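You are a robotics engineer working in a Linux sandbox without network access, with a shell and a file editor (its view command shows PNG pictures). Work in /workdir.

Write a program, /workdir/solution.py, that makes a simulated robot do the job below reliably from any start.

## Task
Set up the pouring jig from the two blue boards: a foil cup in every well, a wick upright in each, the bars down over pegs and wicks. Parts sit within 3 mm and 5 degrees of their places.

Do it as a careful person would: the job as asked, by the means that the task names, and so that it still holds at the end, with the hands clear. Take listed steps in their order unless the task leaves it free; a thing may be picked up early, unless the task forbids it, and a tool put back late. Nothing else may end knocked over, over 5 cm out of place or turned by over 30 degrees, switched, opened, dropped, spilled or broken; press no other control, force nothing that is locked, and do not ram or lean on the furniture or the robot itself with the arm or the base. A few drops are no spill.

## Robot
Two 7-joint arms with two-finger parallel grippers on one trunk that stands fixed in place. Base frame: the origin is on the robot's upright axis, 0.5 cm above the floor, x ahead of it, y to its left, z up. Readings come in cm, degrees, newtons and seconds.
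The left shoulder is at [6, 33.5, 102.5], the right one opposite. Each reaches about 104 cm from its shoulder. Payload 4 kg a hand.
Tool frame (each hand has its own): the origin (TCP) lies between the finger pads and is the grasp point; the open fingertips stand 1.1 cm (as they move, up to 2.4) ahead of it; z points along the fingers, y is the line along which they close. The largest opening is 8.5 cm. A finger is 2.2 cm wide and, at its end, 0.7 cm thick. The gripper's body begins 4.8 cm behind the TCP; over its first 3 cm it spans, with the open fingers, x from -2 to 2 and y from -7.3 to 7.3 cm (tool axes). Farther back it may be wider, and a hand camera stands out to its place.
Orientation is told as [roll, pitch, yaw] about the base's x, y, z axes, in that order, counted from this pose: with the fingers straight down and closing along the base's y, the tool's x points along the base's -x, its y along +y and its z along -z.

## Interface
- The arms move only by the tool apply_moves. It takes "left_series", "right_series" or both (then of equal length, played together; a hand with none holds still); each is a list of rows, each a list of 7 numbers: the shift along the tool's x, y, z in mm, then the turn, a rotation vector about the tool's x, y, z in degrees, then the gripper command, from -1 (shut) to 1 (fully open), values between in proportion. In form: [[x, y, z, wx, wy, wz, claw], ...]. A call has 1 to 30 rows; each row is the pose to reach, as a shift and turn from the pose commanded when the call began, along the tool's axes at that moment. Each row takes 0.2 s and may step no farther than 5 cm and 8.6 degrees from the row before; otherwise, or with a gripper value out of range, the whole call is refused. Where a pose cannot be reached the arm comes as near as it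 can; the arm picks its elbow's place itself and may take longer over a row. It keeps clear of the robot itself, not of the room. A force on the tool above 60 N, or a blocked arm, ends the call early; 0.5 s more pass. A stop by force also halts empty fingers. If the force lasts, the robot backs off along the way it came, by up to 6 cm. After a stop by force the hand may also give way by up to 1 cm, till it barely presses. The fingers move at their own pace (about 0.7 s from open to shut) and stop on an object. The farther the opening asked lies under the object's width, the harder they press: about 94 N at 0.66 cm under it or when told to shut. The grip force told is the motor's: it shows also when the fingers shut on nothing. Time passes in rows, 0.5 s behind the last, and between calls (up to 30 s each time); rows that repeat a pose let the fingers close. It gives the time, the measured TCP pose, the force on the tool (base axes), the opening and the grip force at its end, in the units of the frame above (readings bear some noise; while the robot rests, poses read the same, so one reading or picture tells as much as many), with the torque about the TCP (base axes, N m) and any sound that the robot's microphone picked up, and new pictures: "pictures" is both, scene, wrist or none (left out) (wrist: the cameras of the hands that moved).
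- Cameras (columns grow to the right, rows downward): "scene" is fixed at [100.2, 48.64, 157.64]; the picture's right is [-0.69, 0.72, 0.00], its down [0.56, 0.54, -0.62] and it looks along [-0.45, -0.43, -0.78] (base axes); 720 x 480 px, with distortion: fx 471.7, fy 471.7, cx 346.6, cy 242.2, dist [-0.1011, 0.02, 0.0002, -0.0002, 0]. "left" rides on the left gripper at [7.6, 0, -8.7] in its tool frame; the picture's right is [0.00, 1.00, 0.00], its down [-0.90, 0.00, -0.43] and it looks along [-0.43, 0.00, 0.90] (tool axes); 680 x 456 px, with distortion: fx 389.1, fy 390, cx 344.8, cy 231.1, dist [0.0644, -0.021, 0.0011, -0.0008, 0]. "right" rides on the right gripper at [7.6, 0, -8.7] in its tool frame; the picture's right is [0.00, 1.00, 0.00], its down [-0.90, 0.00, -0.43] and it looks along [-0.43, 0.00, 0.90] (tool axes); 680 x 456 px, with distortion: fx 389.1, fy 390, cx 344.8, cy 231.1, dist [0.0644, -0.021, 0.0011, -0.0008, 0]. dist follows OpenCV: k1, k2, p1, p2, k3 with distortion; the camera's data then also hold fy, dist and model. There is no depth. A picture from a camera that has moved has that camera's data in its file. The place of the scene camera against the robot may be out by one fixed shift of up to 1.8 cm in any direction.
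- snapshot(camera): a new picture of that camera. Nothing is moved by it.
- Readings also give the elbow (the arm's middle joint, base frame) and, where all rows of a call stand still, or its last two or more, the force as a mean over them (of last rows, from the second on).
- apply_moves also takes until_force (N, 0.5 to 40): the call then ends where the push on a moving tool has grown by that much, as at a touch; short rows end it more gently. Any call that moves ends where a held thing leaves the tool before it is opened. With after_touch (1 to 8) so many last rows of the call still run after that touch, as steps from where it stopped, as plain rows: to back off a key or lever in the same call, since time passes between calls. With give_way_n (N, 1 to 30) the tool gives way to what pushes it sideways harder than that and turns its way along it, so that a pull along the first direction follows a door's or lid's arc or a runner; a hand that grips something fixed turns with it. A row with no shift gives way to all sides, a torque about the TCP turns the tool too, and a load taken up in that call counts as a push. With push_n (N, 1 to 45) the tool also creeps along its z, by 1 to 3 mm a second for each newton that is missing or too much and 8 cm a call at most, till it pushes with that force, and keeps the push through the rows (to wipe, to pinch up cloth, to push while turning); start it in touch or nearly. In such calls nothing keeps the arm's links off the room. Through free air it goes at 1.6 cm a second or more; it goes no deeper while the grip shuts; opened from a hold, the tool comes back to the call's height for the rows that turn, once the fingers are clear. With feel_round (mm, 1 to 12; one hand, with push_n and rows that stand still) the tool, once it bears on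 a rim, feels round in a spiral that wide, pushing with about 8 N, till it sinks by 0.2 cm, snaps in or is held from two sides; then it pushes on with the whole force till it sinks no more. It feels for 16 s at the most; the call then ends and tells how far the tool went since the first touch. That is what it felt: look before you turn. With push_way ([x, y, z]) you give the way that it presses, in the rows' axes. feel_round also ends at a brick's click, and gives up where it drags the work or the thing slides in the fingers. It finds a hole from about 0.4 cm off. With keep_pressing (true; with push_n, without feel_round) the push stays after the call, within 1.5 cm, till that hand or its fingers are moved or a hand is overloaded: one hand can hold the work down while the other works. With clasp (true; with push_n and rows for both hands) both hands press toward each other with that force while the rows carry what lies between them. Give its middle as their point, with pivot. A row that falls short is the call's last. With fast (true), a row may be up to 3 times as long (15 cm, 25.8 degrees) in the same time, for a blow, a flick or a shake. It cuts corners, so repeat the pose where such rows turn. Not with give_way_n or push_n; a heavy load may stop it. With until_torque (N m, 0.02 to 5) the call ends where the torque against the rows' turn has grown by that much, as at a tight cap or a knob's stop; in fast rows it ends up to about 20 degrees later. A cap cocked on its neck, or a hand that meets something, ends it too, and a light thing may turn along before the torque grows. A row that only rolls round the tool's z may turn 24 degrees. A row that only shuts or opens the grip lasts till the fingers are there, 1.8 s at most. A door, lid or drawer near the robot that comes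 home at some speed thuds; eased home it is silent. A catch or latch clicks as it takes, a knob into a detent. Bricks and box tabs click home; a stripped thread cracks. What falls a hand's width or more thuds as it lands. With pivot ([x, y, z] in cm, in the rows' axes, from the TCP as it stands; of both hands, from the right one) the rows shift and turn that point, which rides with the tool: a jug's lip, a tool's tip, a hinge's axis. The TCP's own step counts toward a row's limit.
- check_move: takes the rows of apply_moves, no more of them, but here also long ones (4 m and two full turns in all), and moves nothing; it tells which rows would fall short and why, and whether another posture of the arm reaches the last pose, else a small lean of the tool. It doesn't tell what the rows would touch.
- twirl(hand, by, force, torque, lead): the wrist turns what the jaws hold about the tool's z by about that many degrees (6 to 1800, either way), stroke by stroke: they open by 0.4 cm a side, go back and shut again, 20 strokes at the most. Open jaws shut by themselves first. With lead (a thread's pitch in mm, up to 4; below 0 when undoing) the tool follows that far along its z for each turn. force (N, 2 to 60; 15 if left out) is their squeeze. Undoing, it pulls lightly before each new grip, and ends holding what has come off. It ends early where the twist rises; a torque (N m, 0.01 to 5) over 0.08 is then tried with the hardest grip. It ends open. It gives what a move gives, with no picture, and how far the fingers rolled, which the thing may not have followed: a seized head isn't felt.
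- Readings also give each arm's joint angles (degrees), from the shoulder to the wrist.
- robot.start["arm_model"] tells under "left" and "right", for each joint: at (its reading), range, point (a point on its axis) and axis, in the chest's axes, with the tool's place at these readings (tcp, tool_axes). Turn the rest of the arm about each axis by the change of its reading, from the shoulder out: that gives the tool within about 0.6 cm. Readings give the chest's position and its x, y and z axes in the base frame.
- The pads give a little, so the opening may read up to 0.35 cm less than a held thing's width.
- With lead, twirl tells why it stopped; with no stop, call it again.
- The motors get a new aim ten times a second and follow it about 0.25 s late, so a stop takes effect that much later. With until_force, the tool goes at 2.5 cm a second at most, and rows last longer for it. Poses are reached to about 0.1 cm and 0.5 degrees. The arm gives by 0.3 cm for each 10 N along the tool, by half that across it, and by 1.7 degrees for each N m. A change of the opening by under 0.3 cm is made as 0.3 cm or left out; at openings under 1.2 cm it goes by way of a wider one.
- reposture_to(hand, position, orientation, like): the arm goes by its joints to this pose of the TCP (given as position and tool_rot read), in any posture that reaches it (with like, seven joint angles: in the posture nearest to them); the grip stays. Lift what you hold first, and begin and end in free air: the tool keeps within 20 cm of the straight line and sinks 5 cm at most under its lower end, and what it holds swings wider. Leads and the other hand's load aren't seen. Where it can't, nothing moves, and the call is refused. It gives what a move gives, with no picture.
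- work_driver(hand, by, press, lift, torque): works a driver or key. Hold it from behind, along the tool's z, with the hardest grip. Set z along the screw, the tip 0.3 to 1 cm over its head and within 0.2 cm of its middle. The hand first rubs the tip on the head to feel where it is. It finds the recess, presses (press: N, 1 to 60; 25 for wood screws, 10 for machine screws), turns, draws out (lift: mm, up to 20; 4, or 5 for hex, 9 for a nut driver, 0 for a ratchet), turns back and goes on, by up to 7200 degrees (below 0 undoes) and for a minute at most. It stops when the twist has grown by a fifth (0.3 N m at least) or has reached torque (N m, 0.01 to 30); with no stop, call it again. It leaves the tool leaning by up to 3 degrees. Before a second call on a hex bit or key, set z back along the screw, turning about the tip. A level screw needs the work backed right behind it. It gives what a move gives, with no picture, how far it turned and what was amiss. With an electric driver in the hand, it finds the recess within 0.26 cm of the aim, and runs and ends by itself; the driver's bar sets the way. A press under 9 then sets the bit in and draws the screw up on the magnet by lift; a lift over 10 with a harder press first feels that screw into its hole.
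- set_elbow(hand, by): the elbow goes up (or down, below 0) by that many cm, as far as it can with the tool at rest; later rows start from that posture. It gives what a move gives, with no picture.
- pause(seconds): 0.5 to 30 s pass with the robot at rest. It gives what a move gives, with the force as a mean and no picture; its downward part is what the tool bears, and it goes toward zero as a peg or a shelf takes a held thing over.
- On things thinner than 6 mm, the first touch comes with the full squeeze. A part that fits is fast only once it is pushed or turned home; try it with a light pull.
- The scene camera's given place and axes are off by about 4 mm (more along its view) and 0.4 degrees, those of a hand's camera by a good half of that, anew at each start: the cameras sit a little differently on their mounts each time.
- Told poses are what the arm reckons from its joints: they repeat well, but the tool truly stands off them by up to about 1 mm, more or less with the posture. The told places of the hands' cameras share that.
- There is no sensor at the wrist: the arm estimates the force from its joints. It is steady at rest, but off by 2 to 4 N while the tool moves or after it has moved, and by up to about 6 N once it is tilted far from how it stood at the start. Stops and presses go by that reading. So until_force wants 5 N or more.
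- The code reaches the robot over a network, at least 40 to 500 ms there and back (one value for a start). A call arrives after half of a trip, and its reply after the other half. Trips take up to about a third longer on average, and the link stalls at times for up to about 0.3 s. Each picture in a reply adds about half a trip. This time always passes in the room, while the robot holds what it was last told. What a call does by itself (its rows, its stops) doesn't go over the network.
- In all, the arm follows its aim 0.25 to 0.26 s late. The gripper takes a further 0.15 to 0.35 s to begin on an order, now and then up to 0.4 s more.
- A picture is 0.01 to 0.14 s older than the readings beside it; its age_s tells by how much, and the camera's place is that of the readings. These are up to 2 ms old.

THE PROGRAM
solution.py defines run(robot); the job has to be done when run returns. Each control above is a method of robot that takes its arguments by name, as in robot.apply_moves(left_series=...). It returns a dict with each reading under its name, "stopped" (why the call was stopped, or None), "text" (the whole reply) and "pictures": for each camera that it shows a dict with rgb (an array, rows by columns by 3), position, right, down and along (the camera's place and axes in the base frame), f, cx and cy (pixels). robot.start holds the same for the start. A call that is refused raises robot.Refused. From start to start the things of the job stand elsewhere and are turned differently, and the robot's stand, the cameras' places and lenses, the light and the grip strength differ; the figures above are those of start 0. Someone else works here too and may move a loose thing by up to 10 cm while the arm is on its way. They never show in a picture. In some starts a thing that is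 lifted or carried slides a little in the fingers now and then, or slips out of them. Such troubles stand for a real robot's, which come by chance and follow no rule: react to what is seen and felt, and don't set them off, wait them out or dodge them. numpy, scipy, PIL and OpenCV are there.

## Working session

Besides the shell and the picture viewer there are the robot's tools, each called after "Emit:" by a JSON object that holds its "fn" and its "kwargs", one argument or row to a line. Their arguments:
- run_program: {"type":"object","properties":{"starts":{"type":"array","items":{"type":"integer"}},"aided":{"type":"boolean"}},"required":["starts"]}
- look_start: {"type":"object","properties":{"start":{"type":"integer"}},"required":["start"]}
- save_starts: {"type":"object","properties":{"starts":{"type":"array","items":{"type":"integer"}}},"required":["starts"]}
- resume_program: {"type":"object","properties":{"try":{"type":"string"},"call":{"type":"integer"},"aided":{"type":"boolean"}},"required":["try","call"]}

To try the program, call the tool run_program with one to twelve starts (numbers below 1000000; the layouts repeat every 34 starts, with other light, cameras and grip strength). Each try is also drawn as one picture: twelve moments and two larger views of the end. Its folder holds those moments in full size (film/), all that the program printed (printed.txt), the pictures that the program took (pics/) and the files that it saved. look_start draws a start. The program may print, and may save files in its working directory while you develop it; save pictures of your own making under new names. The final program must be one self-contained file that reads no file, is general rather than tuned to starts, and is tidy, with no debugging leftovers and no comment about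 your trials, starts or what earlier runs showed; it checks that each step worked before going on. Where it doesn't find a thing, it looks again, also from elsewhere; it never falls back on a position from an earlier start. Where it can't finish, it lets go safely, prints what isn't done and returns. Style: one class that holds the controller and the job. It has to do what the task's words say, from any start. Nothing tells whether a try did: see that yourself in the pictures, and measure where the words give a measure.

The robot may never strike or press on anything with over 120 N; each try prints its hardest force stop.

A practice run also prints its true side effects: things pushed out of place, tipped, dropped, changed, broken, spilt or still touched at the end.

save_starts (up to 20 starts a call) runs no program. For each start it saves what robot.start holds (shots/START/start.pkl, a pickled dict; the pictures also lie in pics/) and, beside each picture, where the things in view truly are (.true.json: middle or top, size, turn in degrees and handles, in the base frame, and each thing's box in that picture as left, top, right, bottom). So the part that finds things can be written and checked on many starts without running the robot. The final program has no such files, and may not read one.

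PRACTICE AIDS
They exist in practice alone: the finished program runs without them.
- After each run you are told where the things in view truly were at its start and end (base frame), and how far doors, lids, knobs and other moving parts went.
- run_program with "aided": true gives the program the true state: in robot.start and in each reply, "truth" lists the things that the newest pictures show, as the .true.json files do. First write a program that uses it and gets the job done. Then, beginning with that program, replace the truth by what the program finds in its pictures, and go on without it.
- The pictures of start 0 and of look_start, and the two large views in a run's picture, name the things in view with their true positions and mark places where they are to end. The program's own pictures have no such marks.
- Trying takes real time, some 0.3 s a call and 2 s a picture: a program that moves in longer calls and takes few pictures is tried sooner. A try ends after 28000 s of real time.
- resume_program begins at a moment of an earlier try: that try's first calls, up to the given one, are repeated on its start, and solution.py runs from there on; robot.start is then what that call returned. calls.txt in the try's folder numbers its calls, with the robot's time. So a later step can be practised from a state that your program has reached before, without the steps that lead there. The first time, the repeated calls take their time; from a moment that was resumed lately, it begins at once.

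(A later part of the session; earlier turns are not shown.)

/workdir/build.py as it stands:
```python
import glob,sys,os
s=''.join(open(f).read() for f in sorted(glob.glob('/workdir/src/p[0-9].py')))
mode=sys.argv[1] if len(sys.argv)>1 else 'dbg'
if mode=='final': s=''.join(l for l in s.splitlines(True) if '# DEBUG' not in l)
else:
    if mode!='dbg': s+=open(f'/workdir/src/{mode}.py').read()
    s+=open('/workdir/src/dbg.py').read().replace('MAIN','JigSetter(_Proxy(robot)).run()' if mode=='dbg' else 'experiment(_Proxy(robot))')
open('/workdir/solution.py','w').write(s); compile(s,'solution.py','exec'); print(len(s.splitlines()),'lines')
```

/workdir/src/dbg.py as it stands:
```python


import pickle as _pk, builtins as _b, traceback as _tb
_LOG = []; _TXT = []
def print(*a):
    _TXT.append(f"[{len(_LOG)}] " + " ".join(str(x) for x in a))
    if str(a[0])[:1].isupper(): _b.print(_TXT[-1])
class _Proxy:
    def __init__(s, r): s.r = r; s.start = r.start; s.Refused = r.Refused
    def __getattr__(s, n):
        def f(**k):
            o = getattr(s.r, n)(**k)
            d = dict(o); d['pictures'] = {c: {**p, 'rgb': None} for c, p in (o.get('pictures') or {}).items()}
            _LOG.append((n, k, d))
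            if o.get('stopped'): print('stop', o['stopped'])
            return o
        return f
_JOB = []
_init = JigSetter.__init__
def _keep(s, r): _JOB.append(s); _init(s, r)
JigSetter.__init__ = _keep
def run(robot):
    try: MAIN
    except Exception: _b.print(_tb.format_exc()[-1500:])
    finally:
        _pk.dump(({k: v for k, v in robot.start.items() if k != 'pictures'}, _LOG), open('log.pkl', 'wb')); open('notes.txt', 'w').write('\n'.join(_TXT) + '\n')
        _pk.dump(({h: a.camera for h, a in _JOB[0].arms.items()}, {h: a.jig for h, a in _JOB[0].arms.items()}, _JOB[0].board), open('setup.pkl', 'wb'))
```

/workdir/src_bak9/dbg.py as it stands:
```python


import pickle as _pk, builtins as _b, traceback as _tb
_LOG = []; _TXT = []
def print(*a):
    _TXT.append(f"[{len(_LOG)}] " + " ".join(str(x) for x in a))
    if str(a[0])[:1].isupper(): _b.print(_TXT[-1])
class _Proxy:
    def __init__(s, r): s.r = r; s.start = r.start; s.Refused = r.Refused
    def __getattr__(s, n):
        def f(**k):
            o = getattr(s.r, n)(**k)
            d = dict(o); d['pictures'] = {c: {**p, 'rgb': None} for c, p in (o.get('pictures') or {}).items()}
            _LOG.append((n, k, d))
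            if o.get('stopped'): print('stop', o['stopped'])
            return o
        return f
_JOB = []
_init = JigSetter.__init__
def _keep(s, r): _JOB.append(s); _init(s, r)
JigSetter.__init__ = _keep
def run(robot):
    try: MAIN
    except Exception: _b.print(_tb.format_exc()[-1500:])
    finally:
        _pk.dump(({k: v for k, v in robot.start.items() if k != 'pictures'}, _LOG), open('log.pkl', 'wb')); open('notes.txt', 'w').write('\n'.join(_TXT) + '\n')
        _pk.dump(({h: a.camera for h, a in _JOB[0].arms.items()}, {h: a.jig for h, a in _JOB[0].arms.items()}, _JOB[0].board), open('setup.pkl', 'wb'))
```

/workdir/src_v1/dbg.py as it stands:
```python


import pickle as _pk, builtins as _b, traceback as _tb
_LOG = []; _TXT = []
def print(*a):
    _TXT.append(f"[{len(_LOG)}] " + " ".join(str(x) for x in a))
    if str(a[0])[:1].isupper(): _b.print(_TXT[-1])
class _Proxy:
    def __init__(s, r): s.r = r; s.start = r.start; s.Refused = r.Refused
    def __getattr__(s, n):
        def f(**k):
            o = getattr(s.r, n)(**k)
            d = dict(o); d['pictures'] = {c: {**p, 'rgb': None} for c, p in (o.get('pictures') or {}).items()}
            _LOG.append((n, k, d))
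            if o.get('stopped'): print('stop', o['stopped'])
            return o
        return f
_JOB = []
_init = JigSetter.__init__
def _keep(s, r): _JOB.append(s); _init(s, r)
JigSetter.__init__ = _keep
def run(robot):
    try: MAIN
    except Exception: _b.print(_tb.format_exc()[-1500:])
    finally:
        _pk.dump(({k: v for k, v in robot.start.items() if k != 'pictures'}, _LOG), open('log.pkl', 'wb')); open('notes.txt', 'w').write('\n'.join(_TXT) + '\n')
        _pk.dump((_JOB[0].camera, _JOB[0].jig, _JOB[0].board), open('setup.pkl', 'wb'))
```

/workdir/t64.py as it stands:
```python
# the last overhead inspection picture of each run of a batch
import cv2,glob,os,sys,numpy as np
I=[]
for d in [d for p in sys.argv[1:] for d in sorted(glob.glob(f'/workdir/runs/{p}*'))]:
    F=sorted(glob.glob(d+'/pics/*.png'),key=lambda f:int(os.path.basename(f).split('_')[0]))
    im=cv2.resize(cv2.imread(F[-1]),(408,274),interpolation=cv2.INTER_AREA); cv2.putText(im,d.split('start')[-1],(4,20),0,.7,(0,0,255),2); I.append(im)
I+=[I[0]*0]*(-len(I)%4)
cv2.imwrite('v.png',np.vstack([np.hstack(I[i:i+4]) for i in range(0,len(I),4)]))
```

```bash
cd /workdir && python3 t64.py 052 && python3 build.py final && cp solution.py final_v4.py && awk 'length>120' solution.py | head -3; grep -c DEBUG solution.py
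```

```text
1718 lines
0
```

View /workdir/v.png

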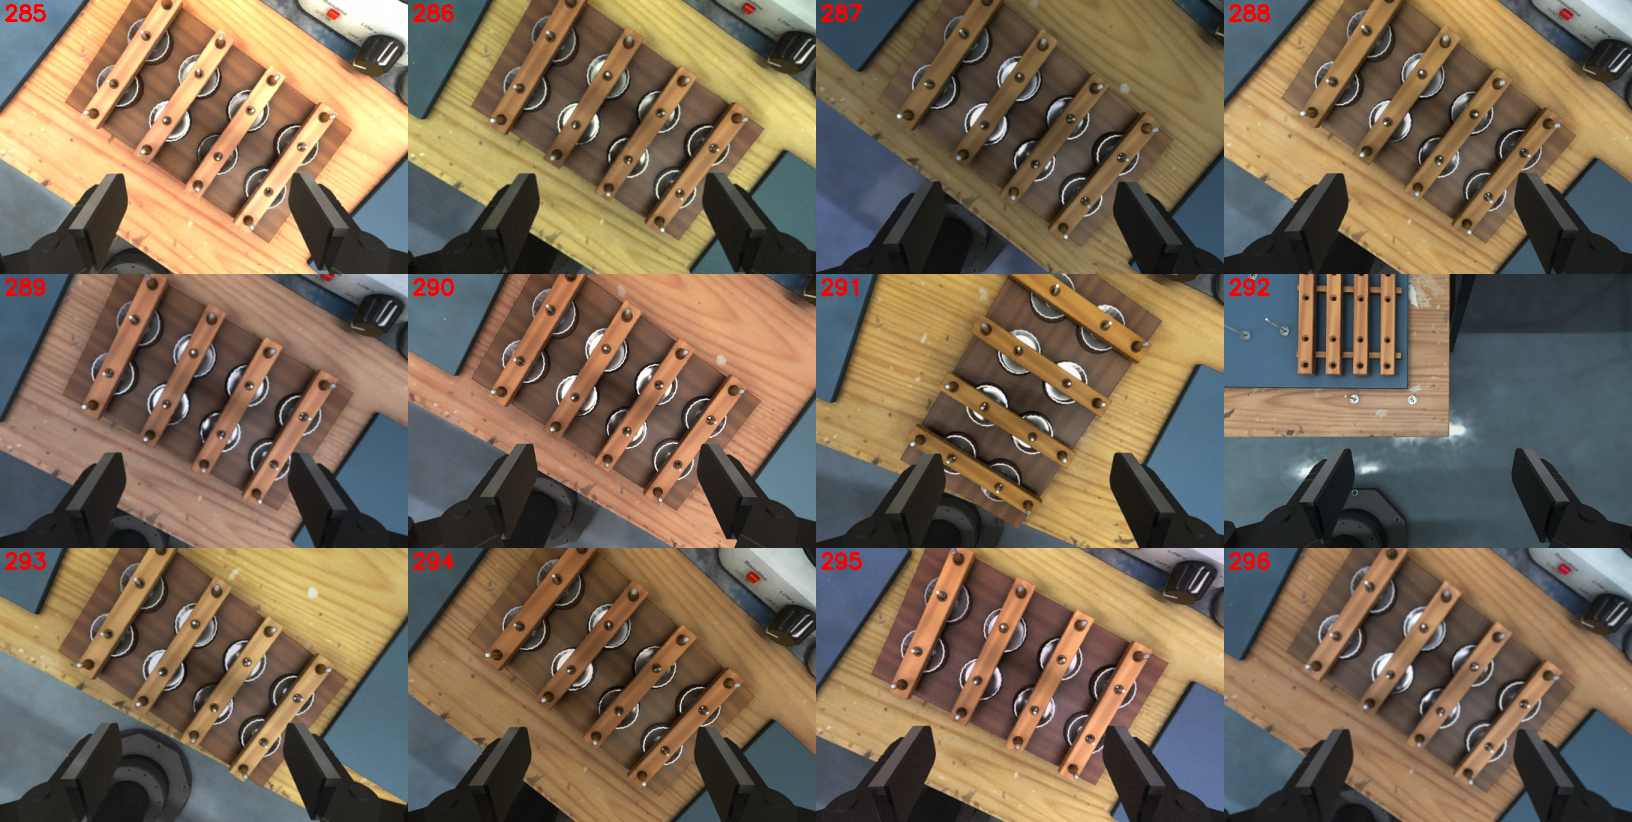

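Emit:
{"fn": "run_program", "kwargs": {
  "starts": [292,297,298,299,300,301,302,303,304,305],
  "aided": false
}}

```text
start 292: the program ran to its end; ended at 1028 s after 616 calls; force stops 0; side effects: none; picture: runs/053_start292/film.png
truly, at the start (base frame, cm): pouring jig middle [65.9, 9.6, 79.6], turned -93.0 degrees; pleated foil cup middle [74.3, 45.7, 78.4], turned -179.0 degrees; pleated foil cup middle [58.3, 36.2, 78.4], turned -68.0 degrees; pleated foil cup middle [58.2, 29.4, 78.4], turned -45.0 degrees; pleated foil cup middle [63.7, 43.0, 78.4], turned -88.0 degrees; pleated foil cup middle [57.5, 44.6, 78.4], turned 139.0 degrees; pleated foil cup middle [68.7, 27.5, 78.4], turned -97.0 degrees; pleated foil cup middle [71.6, 39.3, 78.4], turned 47.0 degrees; pleated foil cup middle [75.1, 27.7, 78.2], turned 180.0 degrees; long straight wick middle [62.1, -16.6, 79.4], turned -58.0 degrees; long straight wick middle [69.6, -12.8, 79.4], turned 8.0 degrees; long straight wick middle [71.1, -34.7, 78.6], turned -77.0 degrees; long straight wick middle [61.6, -11.7, 79.4], turned -90.0 degrees; long straight wick middle [73.2, -7.1, 78.6], turned -138.0 degrees; long straight wick middle [52.4, -32.9, 78.6], turned -83.0 degrees; long straight wick middle [52.8, -25.1, 78.6], turned 7.0 degrees
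truly, at the end (base frame, cm): pouring jig middle [65.9, 9.6, 79.6], turned -93.0 degrees; pleated foil cup middle [62.8, 1.1, 79.0], turned 158.0 degrees; pleated foil cup middle [68.1, 0.8, 79.0], turned -141.0 degrees; pleated foil cup middle [68.7, 12.3, 79.0], turned -108.0 degrees; pleated foil cup middle [63.4, 12.7, 79.0], turned -91.0 degrees; pleated foil cup middle [63.2, 6.9, 79.0], turned 55.0 degrees; pleated foil cup middle [69.0, 18.2, 79.0], turned -110.0 degrees; pleated foil cup middle [68.4, 6.6, 79.0], turned 14.0 degrees; pleated foil cup middle [63.7, 18.5, 79.0], turned 157.0 degrees; long straight wick middle [68.9, 18.2, 80.2], turned 31.0 degrees; long straight wick middle [63.8, 18.5, 80.2], turned -63.0 degrees; wooden wick bar middle [65.6, 0.9, 80.3], turned -3.0 degrees; wooden wick bar middle [66.1, 12.5, 80.3], turned -3.0 degrees; wooden wick bar middle [66.3, 18.3, 80.3], turned -3.0 degrees; wooden wick bar middle [65.8, 6.8, 80.3], turned -3.0 degrees

start 297: the program ran to its end; ended at 1231 s after 738 calls; force stops 0; side effects: none; picture: runs/053_start297/film.png
truly, at the start (base frame, cm): pouring jig middle [54.2, 12.0, 77.9], turned -75.0 degrees; pleated foil cup middle [44.2, 44.6, 76.6], turned -110.0 degrees; pleated foil cup middle [48.6, 36.2, 76.8], turned -61.0 degrees; pleated foil cup middle [49.4, 29.5, 76.8], turned -38.0 degrees; pleated foil cup middle [53.4, 47.5, 76.6], turned -46.0 degrees; pleated foil cup middle [55.2, 37.0, 76.8], turned 8.0 degrees; pleated foil cup middle [55.9, 30.2, 76.8], turned 31.0 degrees; pleated foil cup middle [66.3, 35.5, 76.4], turned 75.0 degrees; pleated foil cup middle [61.9, 47.7, 76.8], turned -92.0 degrees; long straight wick middle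 [59.6, -14.6, 77.7], turned 161.0 degrees; long straight wick middle [64.0, -7.1, 77.7], turned -129.0 degrees; long straight wick middle [56.8, -10.0, 77.7], turned 5.0 degrees; long straight wick middle [56.0, -15.2, 77.7], turned -36.0 degrees; long straight wick middle [69.4, -15.5, 77.7], turned -177.0 degrees; long straight wick middle [52.7, -23.1, 76.9], turned 99.0 degrees; long straight wick middle [69.5, -3.1, 76.9], turned -102.0 degrees
truly, at the end (base frame, cm): pouring jig middle [54.2, 12.0, 77.9], turned -75.0 degrees; pleated foil cup middle [56.0, 15.5, 77.4], turned 13.0 degrees; pleated foil cup middle [53.9, 2.9, 77.4], turned 15.0 degrees; pleated foil cup middle [58.9, 4.3, 77.4], turned 38.0 degrees; pleated foil cup middle [50.8, 14.1, 77.4], turned 130.0 degrees; pleated foil cup middle [52.3, 8.6, 77.4], turned 176.0 degrees; pleated foil cup middle [57.4, 9.9, 77.4], turned 97.0 degrees; pleated foil cup middle [54.3, 21.0, 77.4], turned 68.0 degrees; pleated foil cup middle [49.4, 19.7, 77.4], turned 83.0 degrees; long straight wick middle [49.5, 19.7, 78.5], turned 19.0 degrees; wooden wick bar middle [54.9, 9.2, 78.6], turned 15.0 degrees; wooden wick bar middle [53.4, 14.8, 78.6], turned 15.0 degrees; wooden wick bar middle [51.9, 20.4, 78.6], turned 15.0 degrees; wooden wick bar middle [56.5, 3.6, 78.6], turned 15.0 degrees; charger cable middle [61.7, 74.1, 75.5]; phone charger middle [66.3, 58.3, 76.3], turned -126.0 degrees
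Looking again: a cup has been moved.
Looking again: the cup is not in the fingers as it was taken.
Looking again: the wick is not in the fingers.
Looking again: a wick does not seem to sit right.

start 298: the program ran to its end; ended at 1376 s after 801 calls; force stops 0; side effects: none; picture: runs/053_start298/film.png
truly, at the start (base frame, cm): pouring jig middle [69.4, 7.7, 78.4], turned -87.0 degrees; pleated foil cup middle [72.7, 44.8, 77.2], turned 2.0 degrees; pleated foil cup middle [59.0, 32.7, 77.3], turned 52.0 degrees; pleated foil cup middle [55.5, 22.3, 76.9], turned -167.0 degrees; pleated foil cup middle [75.3, 33.7, 77.3], turned 130.0 degrees; pleated foil cup middle [64.0, 44.7, 77.1], turned -16.0 degrees; pleated foil cup middle [66.2, 27.2, 77.3], turned 28.0 degrees; pleated foil cup middle [56.8, 40.2, 77.3], turned 166.0 degrees; pleated foil cup middle [76.6, 24.5, 77.1], turned -79.0 degrees; long straight wick middle [63.1, -9.7, 76.1], turned -4.0 degrees; long straight wick middle [61.6, -15.6, 78.2], turned 141.0 degrees; long straight wick middle [76.2, -16.8, 78.2], turned -163.0 degrees; long straight wick middle [69.2, -22.4, 78.2], turned 161.0 degrees; long straight wick middle [76.1, -12.4, 78.2], turned -66.0 degrees; long straight wick middle [69.9, -16.4, 78.2], turned -87.0 degrees; long straight wick middle [65.4, -9.5, 76.1], turned 11.0 degrees
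truly, at the end (base frame, cm): pouring jig middle [69.4, 7.7, 78.4], turned -87.0 degrees; pleated foil cup middle [71.6, 16.6, 77.9], turned -59.0 degrees; pleated foil cup middle [67.4, -1.1, 77.9], turned -4.0 degrees; pleated foil cup middle [67.0, 4.7, 77.9], turned 136.0 degrees; pleated foil cup middle [72.5, -0.8, 77.9], turned 142.0 degrees; pleated foil cup middle [71.8, 10.8, 77.9], turned -70.0 degrees; pleated foil cup middle [66.6, 10.4, 77.9], turned 43.0 degrees; pleated foil cup middle [72.2, 4.9, 77.9], turned 78.0 degrees; pleated foil cup middle [66.2, 16.3, 77.9], turned -118.0 degrees; long straight wick middle [67.3, -1.1, 79.0], turned -99.0 degrees; long straight wick middle [66.9, 4.7, 79.0], turned -170.0 degrees; long straight wick middle [72.5, -0.8, 79.0], turned 98.0 degrees; wooden wick bar middle [68.8, 16.4, 79.1], turned 4.0 degrees; wooden wick bar middle [69.6, 4.8, 79.1], turned 3.0 degrees; wooden wick bar middle [69.2, 10.6, 79.1], turned 4.0 degrees; wooden wick bar middle [69.9, -1.0, 79.1], turned 4.0 degrees
Looking again: the cup is not in the fingers as it was taken.
Looking again: the cup is not in the fingers as it was taken.
Looking again: the cup is not in the fingers as it was taken.

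start 299: the program ran to its end; ended at 1289 s after 764 calls; force stops 0; side effects: none; picture: runs/053_start299/film.png
truly, at the start (base frame, cm): pouring jig middle [66.0, 5.6, 78.3], turned -89.0 degrees; pleated foil cup middle [52.2, 43.2, 76.8], turned -23.0 degrees; pleated foil cup middle [52.1, 34.1, 76.7], turned -2.0 degrees; pleated foil cup middle [53.4, 25.8, 76.9], turned 14.0 degrees; pleated foil cup middle [58.7, 41.9, 77.1], turned 119.0 degrees; pleated foil cup middle [63.2, 33.3, 77.1], turned 6.0 degrees; pleated foil cup middle [63.7, 26.5, 77.1], turned 29.0 degrees; pleated foil cup middle [71.0, 42.2, 77.1], turned 58.0 degrees; pleated foil cup middle [71.2, 24.6, 77.1], turned -157.0 degrees; long straight wick middle [55.4, -18.0, 77.3], turned -4.0 degrees; long straight wick middle [61.3, -20.8, 78.1], turned 16.0 degrees; long straight wick middle [66.7, -19.9, 78.1], turned -170.0 degrees; long straight wick middle [68.2, -16.4, 78.1], turned 62.0 degrees; long straight wick middle [63.9, -9.5, 77.3], turned -63.0 degrees; long straight wick middle [74.0, -9.4, 77.3], turned 153.0 degrees; long straight wick middle [59.3, -9.7, 77.3], turned 4.0 degrees
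truly, at the end (base frame, cm): pouring jig middle [66.0, 5.6, 78.3], turned -88.0 degrees; pleated foil cup middle [68.3, 14.4, 77.7], turned -153.0 degrees; pleated foil cup middle [63.4, 8.4, 77.7], turned 88.0 degrees; pleated foil cup middle [63.2, 14.2, 77.7], turned 125.0 degrees; pleated foil cup middle [68.6, 2.7, 77.7], turned 132.0 degrees; pleated foil cup middle [68.5, 8.5, 77.7], turned 25.0 degrees; pleated foil cup middle [63.4, 2.6, 77.7], turned -20.0 degrees; pleated foil cup middle [68.8, -3.0, 77.7], turned 19.0 degrees; pleated foil cup middle [63.5, -3.1, 77.7], turned -166.0 degrees; long straight wick middle [68.5, 8.5, 78.9], turned 79.0 degrees; long straight wick middle [63.5, 2.6, 78.9], turned -37.0 degrees; long straight wick middle [63.2, 14.2, 78.9], turned 20.0 degrees; wooden wick bar middle [65.8, 14.3, 79.0], turned 1.0 degrees; wooden wick bar middle [65.9, 8.4, 79.0], turned 1.0 degrees; wooden wick bar middle [66.3, -3.2, 79.0], turned 1.0 degrees; wooden wick bar middle [66.1, 2.7, 79.0], turned 1.0 degrees
Looking again: the wick is not in the fingers.
Looking again: a wick does not seem to sit right.
Looking again: the wick is not in the fingers.

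start 300: the program ran to its end; ended at 1090 s after 651 calls; force stops 0; side effects: none; picture: runs/053_start300/film.png
truly, at the start (base frame, cm): pouring jig middle [58.5, 11.7, 79.0], turned -86.0 degrees; pleated foil cup middle [45.4, 45.0, 77.8], turned -53.0 degrees; pleated foil cup middle [48.0, 37.6, 77.8], turned -60.0 degrees; pleated foil cup middle [48.8, 30.8, 77.8], turned -37.0 degrees; pleated foil cup middle [58.9, 49.7, 77.6], turned -115.0 degrees; pleated foil cup middle [54.5, 38.4, 77.8], turned 9.0 degrees; pleated foil cup middle [65.7, 30.0, 77.7], turned 103.0 degrees; pleated foil cup middle [64.5, 42.5, 77.6], turned 93.0 degrees; pleated foil cup middle [58.3, 30.9, 77.8], turned 6.0 degrees; long straight wick middle [47.3, -7.9, 76.6], turned 101.0 degrees; long straight wick middle [67.6, -3.0, 78.0], turned 118.0 degrees; long straight wick middle [51.1, -12.1, 78.8], turned -151.0 degrees; long straight wick middle [65.2, -31.8, 78.0], turned -153.0 degrees; long straight wick middle [60.4, -4.8, 78.8], turned 109.0 degrees; long straight wick middle [55.2, -3.5, 78.0], turned 128.0 degrees; long straight wick middle [49.3, -18.1, 78.0], turned 42.0 degrees
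truly, at the end (base frame, cm): pouring jig middle [53.2, 12.6, 79.0], turned -85.0 degrees; pleated foil cup middle [51.3, 3.7, 78.4], turned -118.0 degrees; pleated foil cup middle [56.5, 4.1, 78.4], turned 4.0 degrees; pleated foil cup middle [56.0, 9.9, 78.4], turned 28.0 degrees; pleated foil cup middle [50.3, 15.2, 78.4], turned 61.0 degrees; pleated foil cup middle [50.8, 9.4, 78.4], turned -87.0 degrees; pleated foil cup middle [49.8, 20.9, 78.4], turned -41.0 degrees; pleated foil cup middle [55.0, 21.5, 78.4], turned 126.0 degrees; pleated foil cup middle [55.5, 15.7, 78.4], turned 101.0 degrees; long straight wick middle [51.3, 3.8, 79.6], turned 20.0 degrees; long straight wick middle [50.4, 15.2, 79.6], turned 151.0 degrees; wooden wick bar middle [52.5, 21.3, 79.7], turned 5.0 degrees; wooden wick bar middle [53.5, 9.6, 79.7], turned 5.0 degrees; wooden wick bar middle [52.9, 15.5, 79.7], turned 5.0 degrees; wooden wick bar middle [53.9, 3.9, 79.7], turned 5.0 degrees; charger cable middle [67.1, 69.6, 76.5]
Looking again: the pictures of the jig do not agree.
Looking again: a cup does not seem to sit right.

start 301: the program ran to its end; ended at 1017 s after 644 calls; force stops 0; side effects: none; picture: runs/053_start301/film.png
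truly, at the start (base frame, cm): pouring jig middle [59.4, -0.3, 79.0], turned -6.0 degrees; pleated foil cup middle [50.7, 35.7, 77.8], turned -81.0 degrees; pleated foil cup middle [51.7, 29.0, 77.8], turned -58.0 degrees; pleated foil cup middle [51.0, 20.7, 77.8], turned -177.0 degrees; pleated foil cup middle [57.2, 36.7, 77.8], turned -12.0 degrees; pleated foil cup middle [63.1, 28.1, 77.8], turned 8.0 degrees; pleated foil cup middle [64.2, 21.2, 77.8], turned -97.0 degrees; pleated foil cup middle [64.3, 34.4, 77.8], turned 57.0 degrees; pleated foil cup middle [69.5, 28.3, 77.5], turned -70.0 degrees; long straight wick middle [52.9, -15.8, 78.0], turned -90.0 degrees; long straight wick middle [65.2, -25.7, 78.8], turned 69.0 degrees; long straight wick middle [63.0, -18.3, 78.8], turned -98.0 degrees; long straight wick middle [56.3, -26.6, 78.8], turned 140.0 degrees; long straight wick middle [54.6, -44.0, 78.0], turned -170.0 degrees; long straight wick middle [58.7, -16.1, 78.0], turned 134.0 degrees; long straight wick middle [51.8, -39.0, 78.0], turned -51.0 degrees
truly, at the end (base frame, cm): pouring jig middle [59.4, -0.3, 79.0], turned -6.0 degrees; pleated foil cup middle [62.6, 1.9, 78.4], turned 132.0 degrees; pleated foil cup middle [68.3, 1.3, 78.4], turned -74.0 degrees; pleated foil cup middle [62.0, -3.3, 78.4], turned -153.0 degrees; pleated foil cup middle [56.7, 2.5, 78.4], turned -149.0 degrees; pleated foil cup middle [56.1, -2.7, 78.4], turned -78.0 degrees; pleated foil cup middle [51.0, 3.2, 78.4], turned 167.0 degrees; pleated foil cup middle [50.4, -2.0, 78.4], turned -50.0 degrees; pleated foil cup middle [67.7, -3.8, 78.4], turned -116.0 degrees; long straight wick middle [56.2, -2.6, 79.6], turned -70.0 degrees; long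 straight wick middle [61.9, -3.2, 79.6], turned 156.0 degrees; wooden wick bar middle [56.4, 0.0, 79.7], turned 84.0 degrees; wooden wick bar middle [62.2, -0.6, 79.7], turned 84.0 degrees; wooden wick bar middle [68.0, -1.2, 79.7], turned 84.0 degrees; wooden wick bar middle [50.7, 0.7, 79.7], turned 84.0 degrees; charger cable middle [73.1, 60.4, 76.5]
Looking again: the wick is not in the fingers.

start 302: the program ran to its end; ended at 1224 s after 622 calls; force stops 0; side effects: none; picture: runs/053_start302/film.png
truly, at the start (base frame, cm): pouring jig middle [65.5, -9.1, 79.2], turned -95.0 degrees; pleated foil cup middle [56.8, 29.2, 77.7], turned -94.0 degrees; pleated foil cup middle [59.6, 17.9, 78.1], turned -73.0 degrees; pleated foil cup middle [57.6, 8.2, 78.1], turned 93.0 degrees; pleated foil cup middle [64.9, 29.2, 77.7], turned 10.0 degrees; pleated foil cup middle [66.1, 17.2, 78.1], turned -4.0 degrees; pleated foil cup middle [65.4, 10.5, 78.1], turned 19.0 degrees; pleated foil cup middle [73.0, 19.9, 78.1], turned 42.0 degrees; pleated foil cup middle [73.8, 9.3, 78.1], turned -25.0 degrees; long straight wick middle [71.7, -35.2, 78.2], turned -29.0 degrees; long straight wick middle [60.1, -23.3, 76.8], turned 19.0 degrees; long straight wick middle [66.9, -53.1, 78.2], turned 46.0 degrees; long straight wick middle [54.7, -34.7, 79.0], turned 10.0 degrees; long straight wick middle [59.6, -29.0, 79.0], turned 45.0 degrees; long straight wick middle [67.4, -24.6, 78.2], turned 147.0 degrees; long straight wick middle [52.7, -23.2, 78.2], turned 52.0 degrees
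truly, at the end (base frame, cm): pouring jig middle [65.5, -9.1, 79.2], turned -95.0 degrees; pleated foil cup middle [62.6, -11.8, 78.7], turned 152.0 degrees; pleated foil cup middle [67.8, -12.2, 78.7], turned -128.0 degrees; pleated foil cup middle [62.2, -17.5, 78.7], turned 69.0 degrees; pleated foil cup middle [63.7, -0.2, 78.7], turned -43.0 degrees; pleated foil cup middle [68.8, -0.6, 78.7], turned -19.0 degrees; pleated foil cup middle [63.0, -6.0, 78.7], turned 16.0 degrees; pleated foil cup middle [67.3, -18.0, 78.7], turned -2.0 degrees; pleated foil cup middle [68.3, -6.4, 78.7], turned -50.0 degrees; long straight wick middle [67.3, -17.9, 79.8], turned -16.0 degrees; long straight wick middle [62.2, -17.5, 79.8], turned 139.0 degrees; long straight wick middle [67.8, -12.2, 79.8], turned 89.0 degrees; long straight wick middle [68.8, -0.6, 79.8], turned 39.0 degrees; long straight wick middle [68.4, -6.4, 79.8], turned 69.0 degrees; long straight wick middle [63.1, -6.0, 79.8], turned 155.0 degrees; long straight wick middle [62.6, -11.8, 79.8], turned 59.0 degrees

start 303: the program ran to its end; ended at 1419 s after 808 calls; force stops 0; side effects: none; picture: runs/053_start303/film.png
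truly, at the start (base frame, cm): pouring jig middle [69.1, 5.5, 79.5], turned -85.0 degrees; pleated foil cup middle [58.8, 40.3, 78.4], turned 0.0 degrees; pleated foil cup middle [57.0, 32.5, 78.4], turned -64.0 degrees; pleated foil cup middle [55.7, 24.8, 78.4], turned -139.0 degrees; pleated foil cup middle [67.4, 43.7, 78.2], turned 63.0 degrees; pleated foil cup middle [67.0, 37.1, 78.4], turned 84.0 degrees; pleated foil cup middle [62.7, 24.3, 78.4], turned -17.0 degrees; pleated foil cup middle [71.0, 23.5, 78.4], turned -96.0 degrees; pleated foil cup middle [64.8, 31.0, 78.4], turned -155.0 degrees; long straight wick middle [68.5, -14.8, 79.3], turned -6.0 degrees; long straight wick middle [77.2, -13.5, 79.3], turned -120.0 degrees; long straight wick middle [63.2, -21.9, 79.3], turned -125.0 degrees; long straight wick middle [59.8, -18.6, 78.5], turned 143.0 degrees; long straight wick middle [64.8, -9.9, 78.5], turned -163.0 degrees; long straight wick middle [59.2, -11.0, 78.5], turned 174.0 degrees; long straight wick middle [74.0, -14.3, 79.3], turned 54.0 degrees
truly, at the end (base frame, cm): pouring jig middle [69.1, 5.5, 79.5], turned -85.0 degrees; pleated foil cup middle [65.7, 14.0, 79.0], turned -74.0 degrees; pleated foil cup middle [67.2, -3.4, 79.0], turned -20.0 degrees; pleated foil cup middle [66.8, 2.4, 79.0], turned 165.0 degrees; pleated foil cup middle [66.3, 8.1, 79.0], turned 6.0 degrees; pleated foil cup middle [72.5, -2.9, 79.0], turned 39.0 degrees; pleated foil cup middle [71.5, 8.6, 79.0], turned -71.0 degrees; pleated foil cup middle [71.0, 14.4, 79.0], turned -110.0 degrees; pleated foil cup middle [71.9, 2.8, 79.0], turned 150.0 degrees; long straight wick middle [66.3, 8.1, 80.1], turned 14.0 degrees; long straight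 wick middle [66.7, 2.4, 80.1], turned -100.0 degrees; long straight wick middle [71.0, 14.4, 80.1], turned -75.0 degrees; long straight wick middle [72.5, -3.0, 80.1], turned 144.0 degrees; long straight wick middle [71.5, 8.6, 80.1], turned -143.0 degrees; long straight wick middle [65.8, 13.9, 80.1], turned -178.0 degrees; long straight wick middle [72.0, 2.8, 80.1], turned 73.0 degrees
Looking again: the cup is not in the fingers as it was taken.

start 304: the program ran to its end; ended at 1418 s after 802 calls; force stops 0; side effects: none; picture: runs/053_start304/film.png
truly, at the start (base frame, cm): pouring jig middle [68.2, 12.1, 79.2], turned -87.0 degrees; pleated foil cup middle [54.5, 45.2, 77.9], turned 43.0 degrees; pleated foil cup middle [58.3, 38.2, 78.1], turned -64.0 degrees; pleated foil cup middle [59.6, 28.9, 78.1], turned -93.0 degrees; pleated foil cup middle [70.2, 50.1, 77.8], turned -69.0 degrees; pleated foil cup middle [68.1, 37.9, 78.1], turned -138.0 degrees; pleated foil cup middle [69.5, 28.0, 77.9], turned 84.0 degrees; pleated foil cup middle [75.9, 31.5, 77.8], turned 43.0 degrees; pleated foil cup middle [63.4, 45.2, 78.1], turned 1.0 degrees; long straight wick middle [67.9, -4.8, 79.0], turned 40.0 degrees; long straight wick middle [70.6, -31.7, 78.2], turned 106.0 degrees; long straight wick middle [71.4, -6.0, 79.0], turned 81.0 degrees; long straight wick middle [58.1, -18.9, 78.2], turned -146.0 degrees; long straight wick middle [61.9, -11.9, 79.0], turned 32.0 degrees; long straight wick middle [62.5, -3.0, 78.2], turned 13.0 degrees; long straight wick middle [56.4, -10.7, 76.9], turned -83.0 degrees
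truly, at the end (base frame, cm): pouring jig middle [68.1, 12.1, 79.2], turned -87.0 degrees; pleated foil cup middle [65.4, 15.0, 78.7], turned 4.0 degrees; pleated foil cup middle [71.1, 3.6, 78.7], turned -51.0 degrees; pleated foil cup middle [70.9, 9.4, 78.7], turned -61.0 degrees; pleated foil cup middle [66.0, 3.4, 78.7], turned -107.0 degrees; pleated foil cup middle [70.4, 21.0, 78.7], turned -155.0 degrees; pleated foil cup middle [65.6, 9.2, 78.7], turned 126.0 degrees; pleated foil cup middle [65.1, 20.8, 78.7], turned 26.0 degrees; pleated foil cup middle [70.6, 15.2, 78.7], turned 3.0 degrees; long straight wick middle [70.9, 9.4, 79.8], turned 46.0 degrees; long straight wick middle [65.2, 20.7, 79.8], turned 86.0 degrees; long straight wick middle [70.6, 15.2, 79.8], turned 12.0 degrees; long straight wick middle [71.1, 3.6, 79.8], turned 6.0 degrees; long straight wick middle [66.0, 3.4, 79.8], turned -122.0 degrees; wooden wick bar middle [67.7, 20.8, 79.9], turned 2.0 degrees; wooden wick bar middle [68.0, 15.0, 79.9], turned 2.0 degrees
Looking again: the fingers found no cup.
Looking again: the wick is not in the fingers.
Looking again: a wick does not seem to sit right.

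start 305: the program ran to its end; ended at 1315 s after 807 calls; force stops 0; side effects: none; picture: runs/053_start305/film.png
truly, at the start (base frame, cm): pouring jig middle [68.8, -2.8, 78.4], turned -91.0 degrees; pleated foil cup middle [61.4, 29.9, 77.2], turned -94.0 degrees; pleated foil cup middle [58.4, 23.6, 77.2], turned -140.0 degrees; pleated foil cup middle [60.4, 16.3, 77.2], turned -48.0 degrees; pleated foil cup middle [68.0, 29.4, 77.2], turned -25.0 degrees; pleated foil cup middle [67.5, 22.6, 77.2], turned -2.0 degrees; pleated foil cup middle [67.0, 15.8, 77.2], turned 21.0 degrees; pleated foil cup middle [78.2, 26.4, 77.0], turned 31.0 degrees; pleated foil cup middle [74.7, 16.6, 77.2], turned 79.0 degrees; long straight wick middle [56.8, -39.1, 77.4], turned -146.0 degrees; long straight wick middle [62.4, -22.1, 78.2], turned -16.0 degrees; long straight wick middle [58.7, -28.6, 78.2], turned -153.0 degrees; long straight wick middle [57.4, -46.6, 77.4], turned -114.0 degrees; long straight wick middle [56.8, -22.7, 77.4], turned -118.0 degrees; long straight wick middle [66.0, -17.1, 76.0], turned 22.0 degrees; long straight wick middle [74.9, -17.4, 76.0], turned -157.0 degrees
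truly, at the end (base frame, cm): pouring jig middle [68.8, -2.8, 78.4], turned -91.0 degrees; pleated foil cup middle [71.3, -5.7, 77.8], turned -166.0 degrees; pleated foil cup middle [71.4, 0.1, 77.8], turned -110.0 degrees; pleated foil cup middle [71.2, -11.5, 77.8], turned -100.0 degrees; pleated foil cup middle [65.9, -11.4, 77.8], turned -47.0 degrees; pleated foil cup middle [66.2, 0.1, 77.8], turned -13.0 degrees; pleated foil cup middle [66.0, -5.6, 77.8], turned 21.0 degrees; pleated foil cup middle [66.3, 5.9, 77.8], turned -20.0 degrees; pleated foil cup middle [71.5, 5.9, 77.8], turned 68.0 degrees; long straight wick middle [71.4, 0.0, 79.0], turned 32.0 degrees; long straight wick middle [66.2, 0.1, 79.0], turned 165.0 degrees; wooden wick bar middle [68.8, 0.1, 79.1], turned -1.0 degrees; wooden wick bar middle [68.7, -5.7, 79.1], turned -1.0 degrees; wooden wick bar middle [68.9, 5.9, 79.1], turned -1.0 degrees; wooden wick bar middle [68.5, -11.5, 79.1], turned -1.0 degrees
Looking again: the fingers found no cup.
Looking again: the cup is not in the fingers as it was taken.
```

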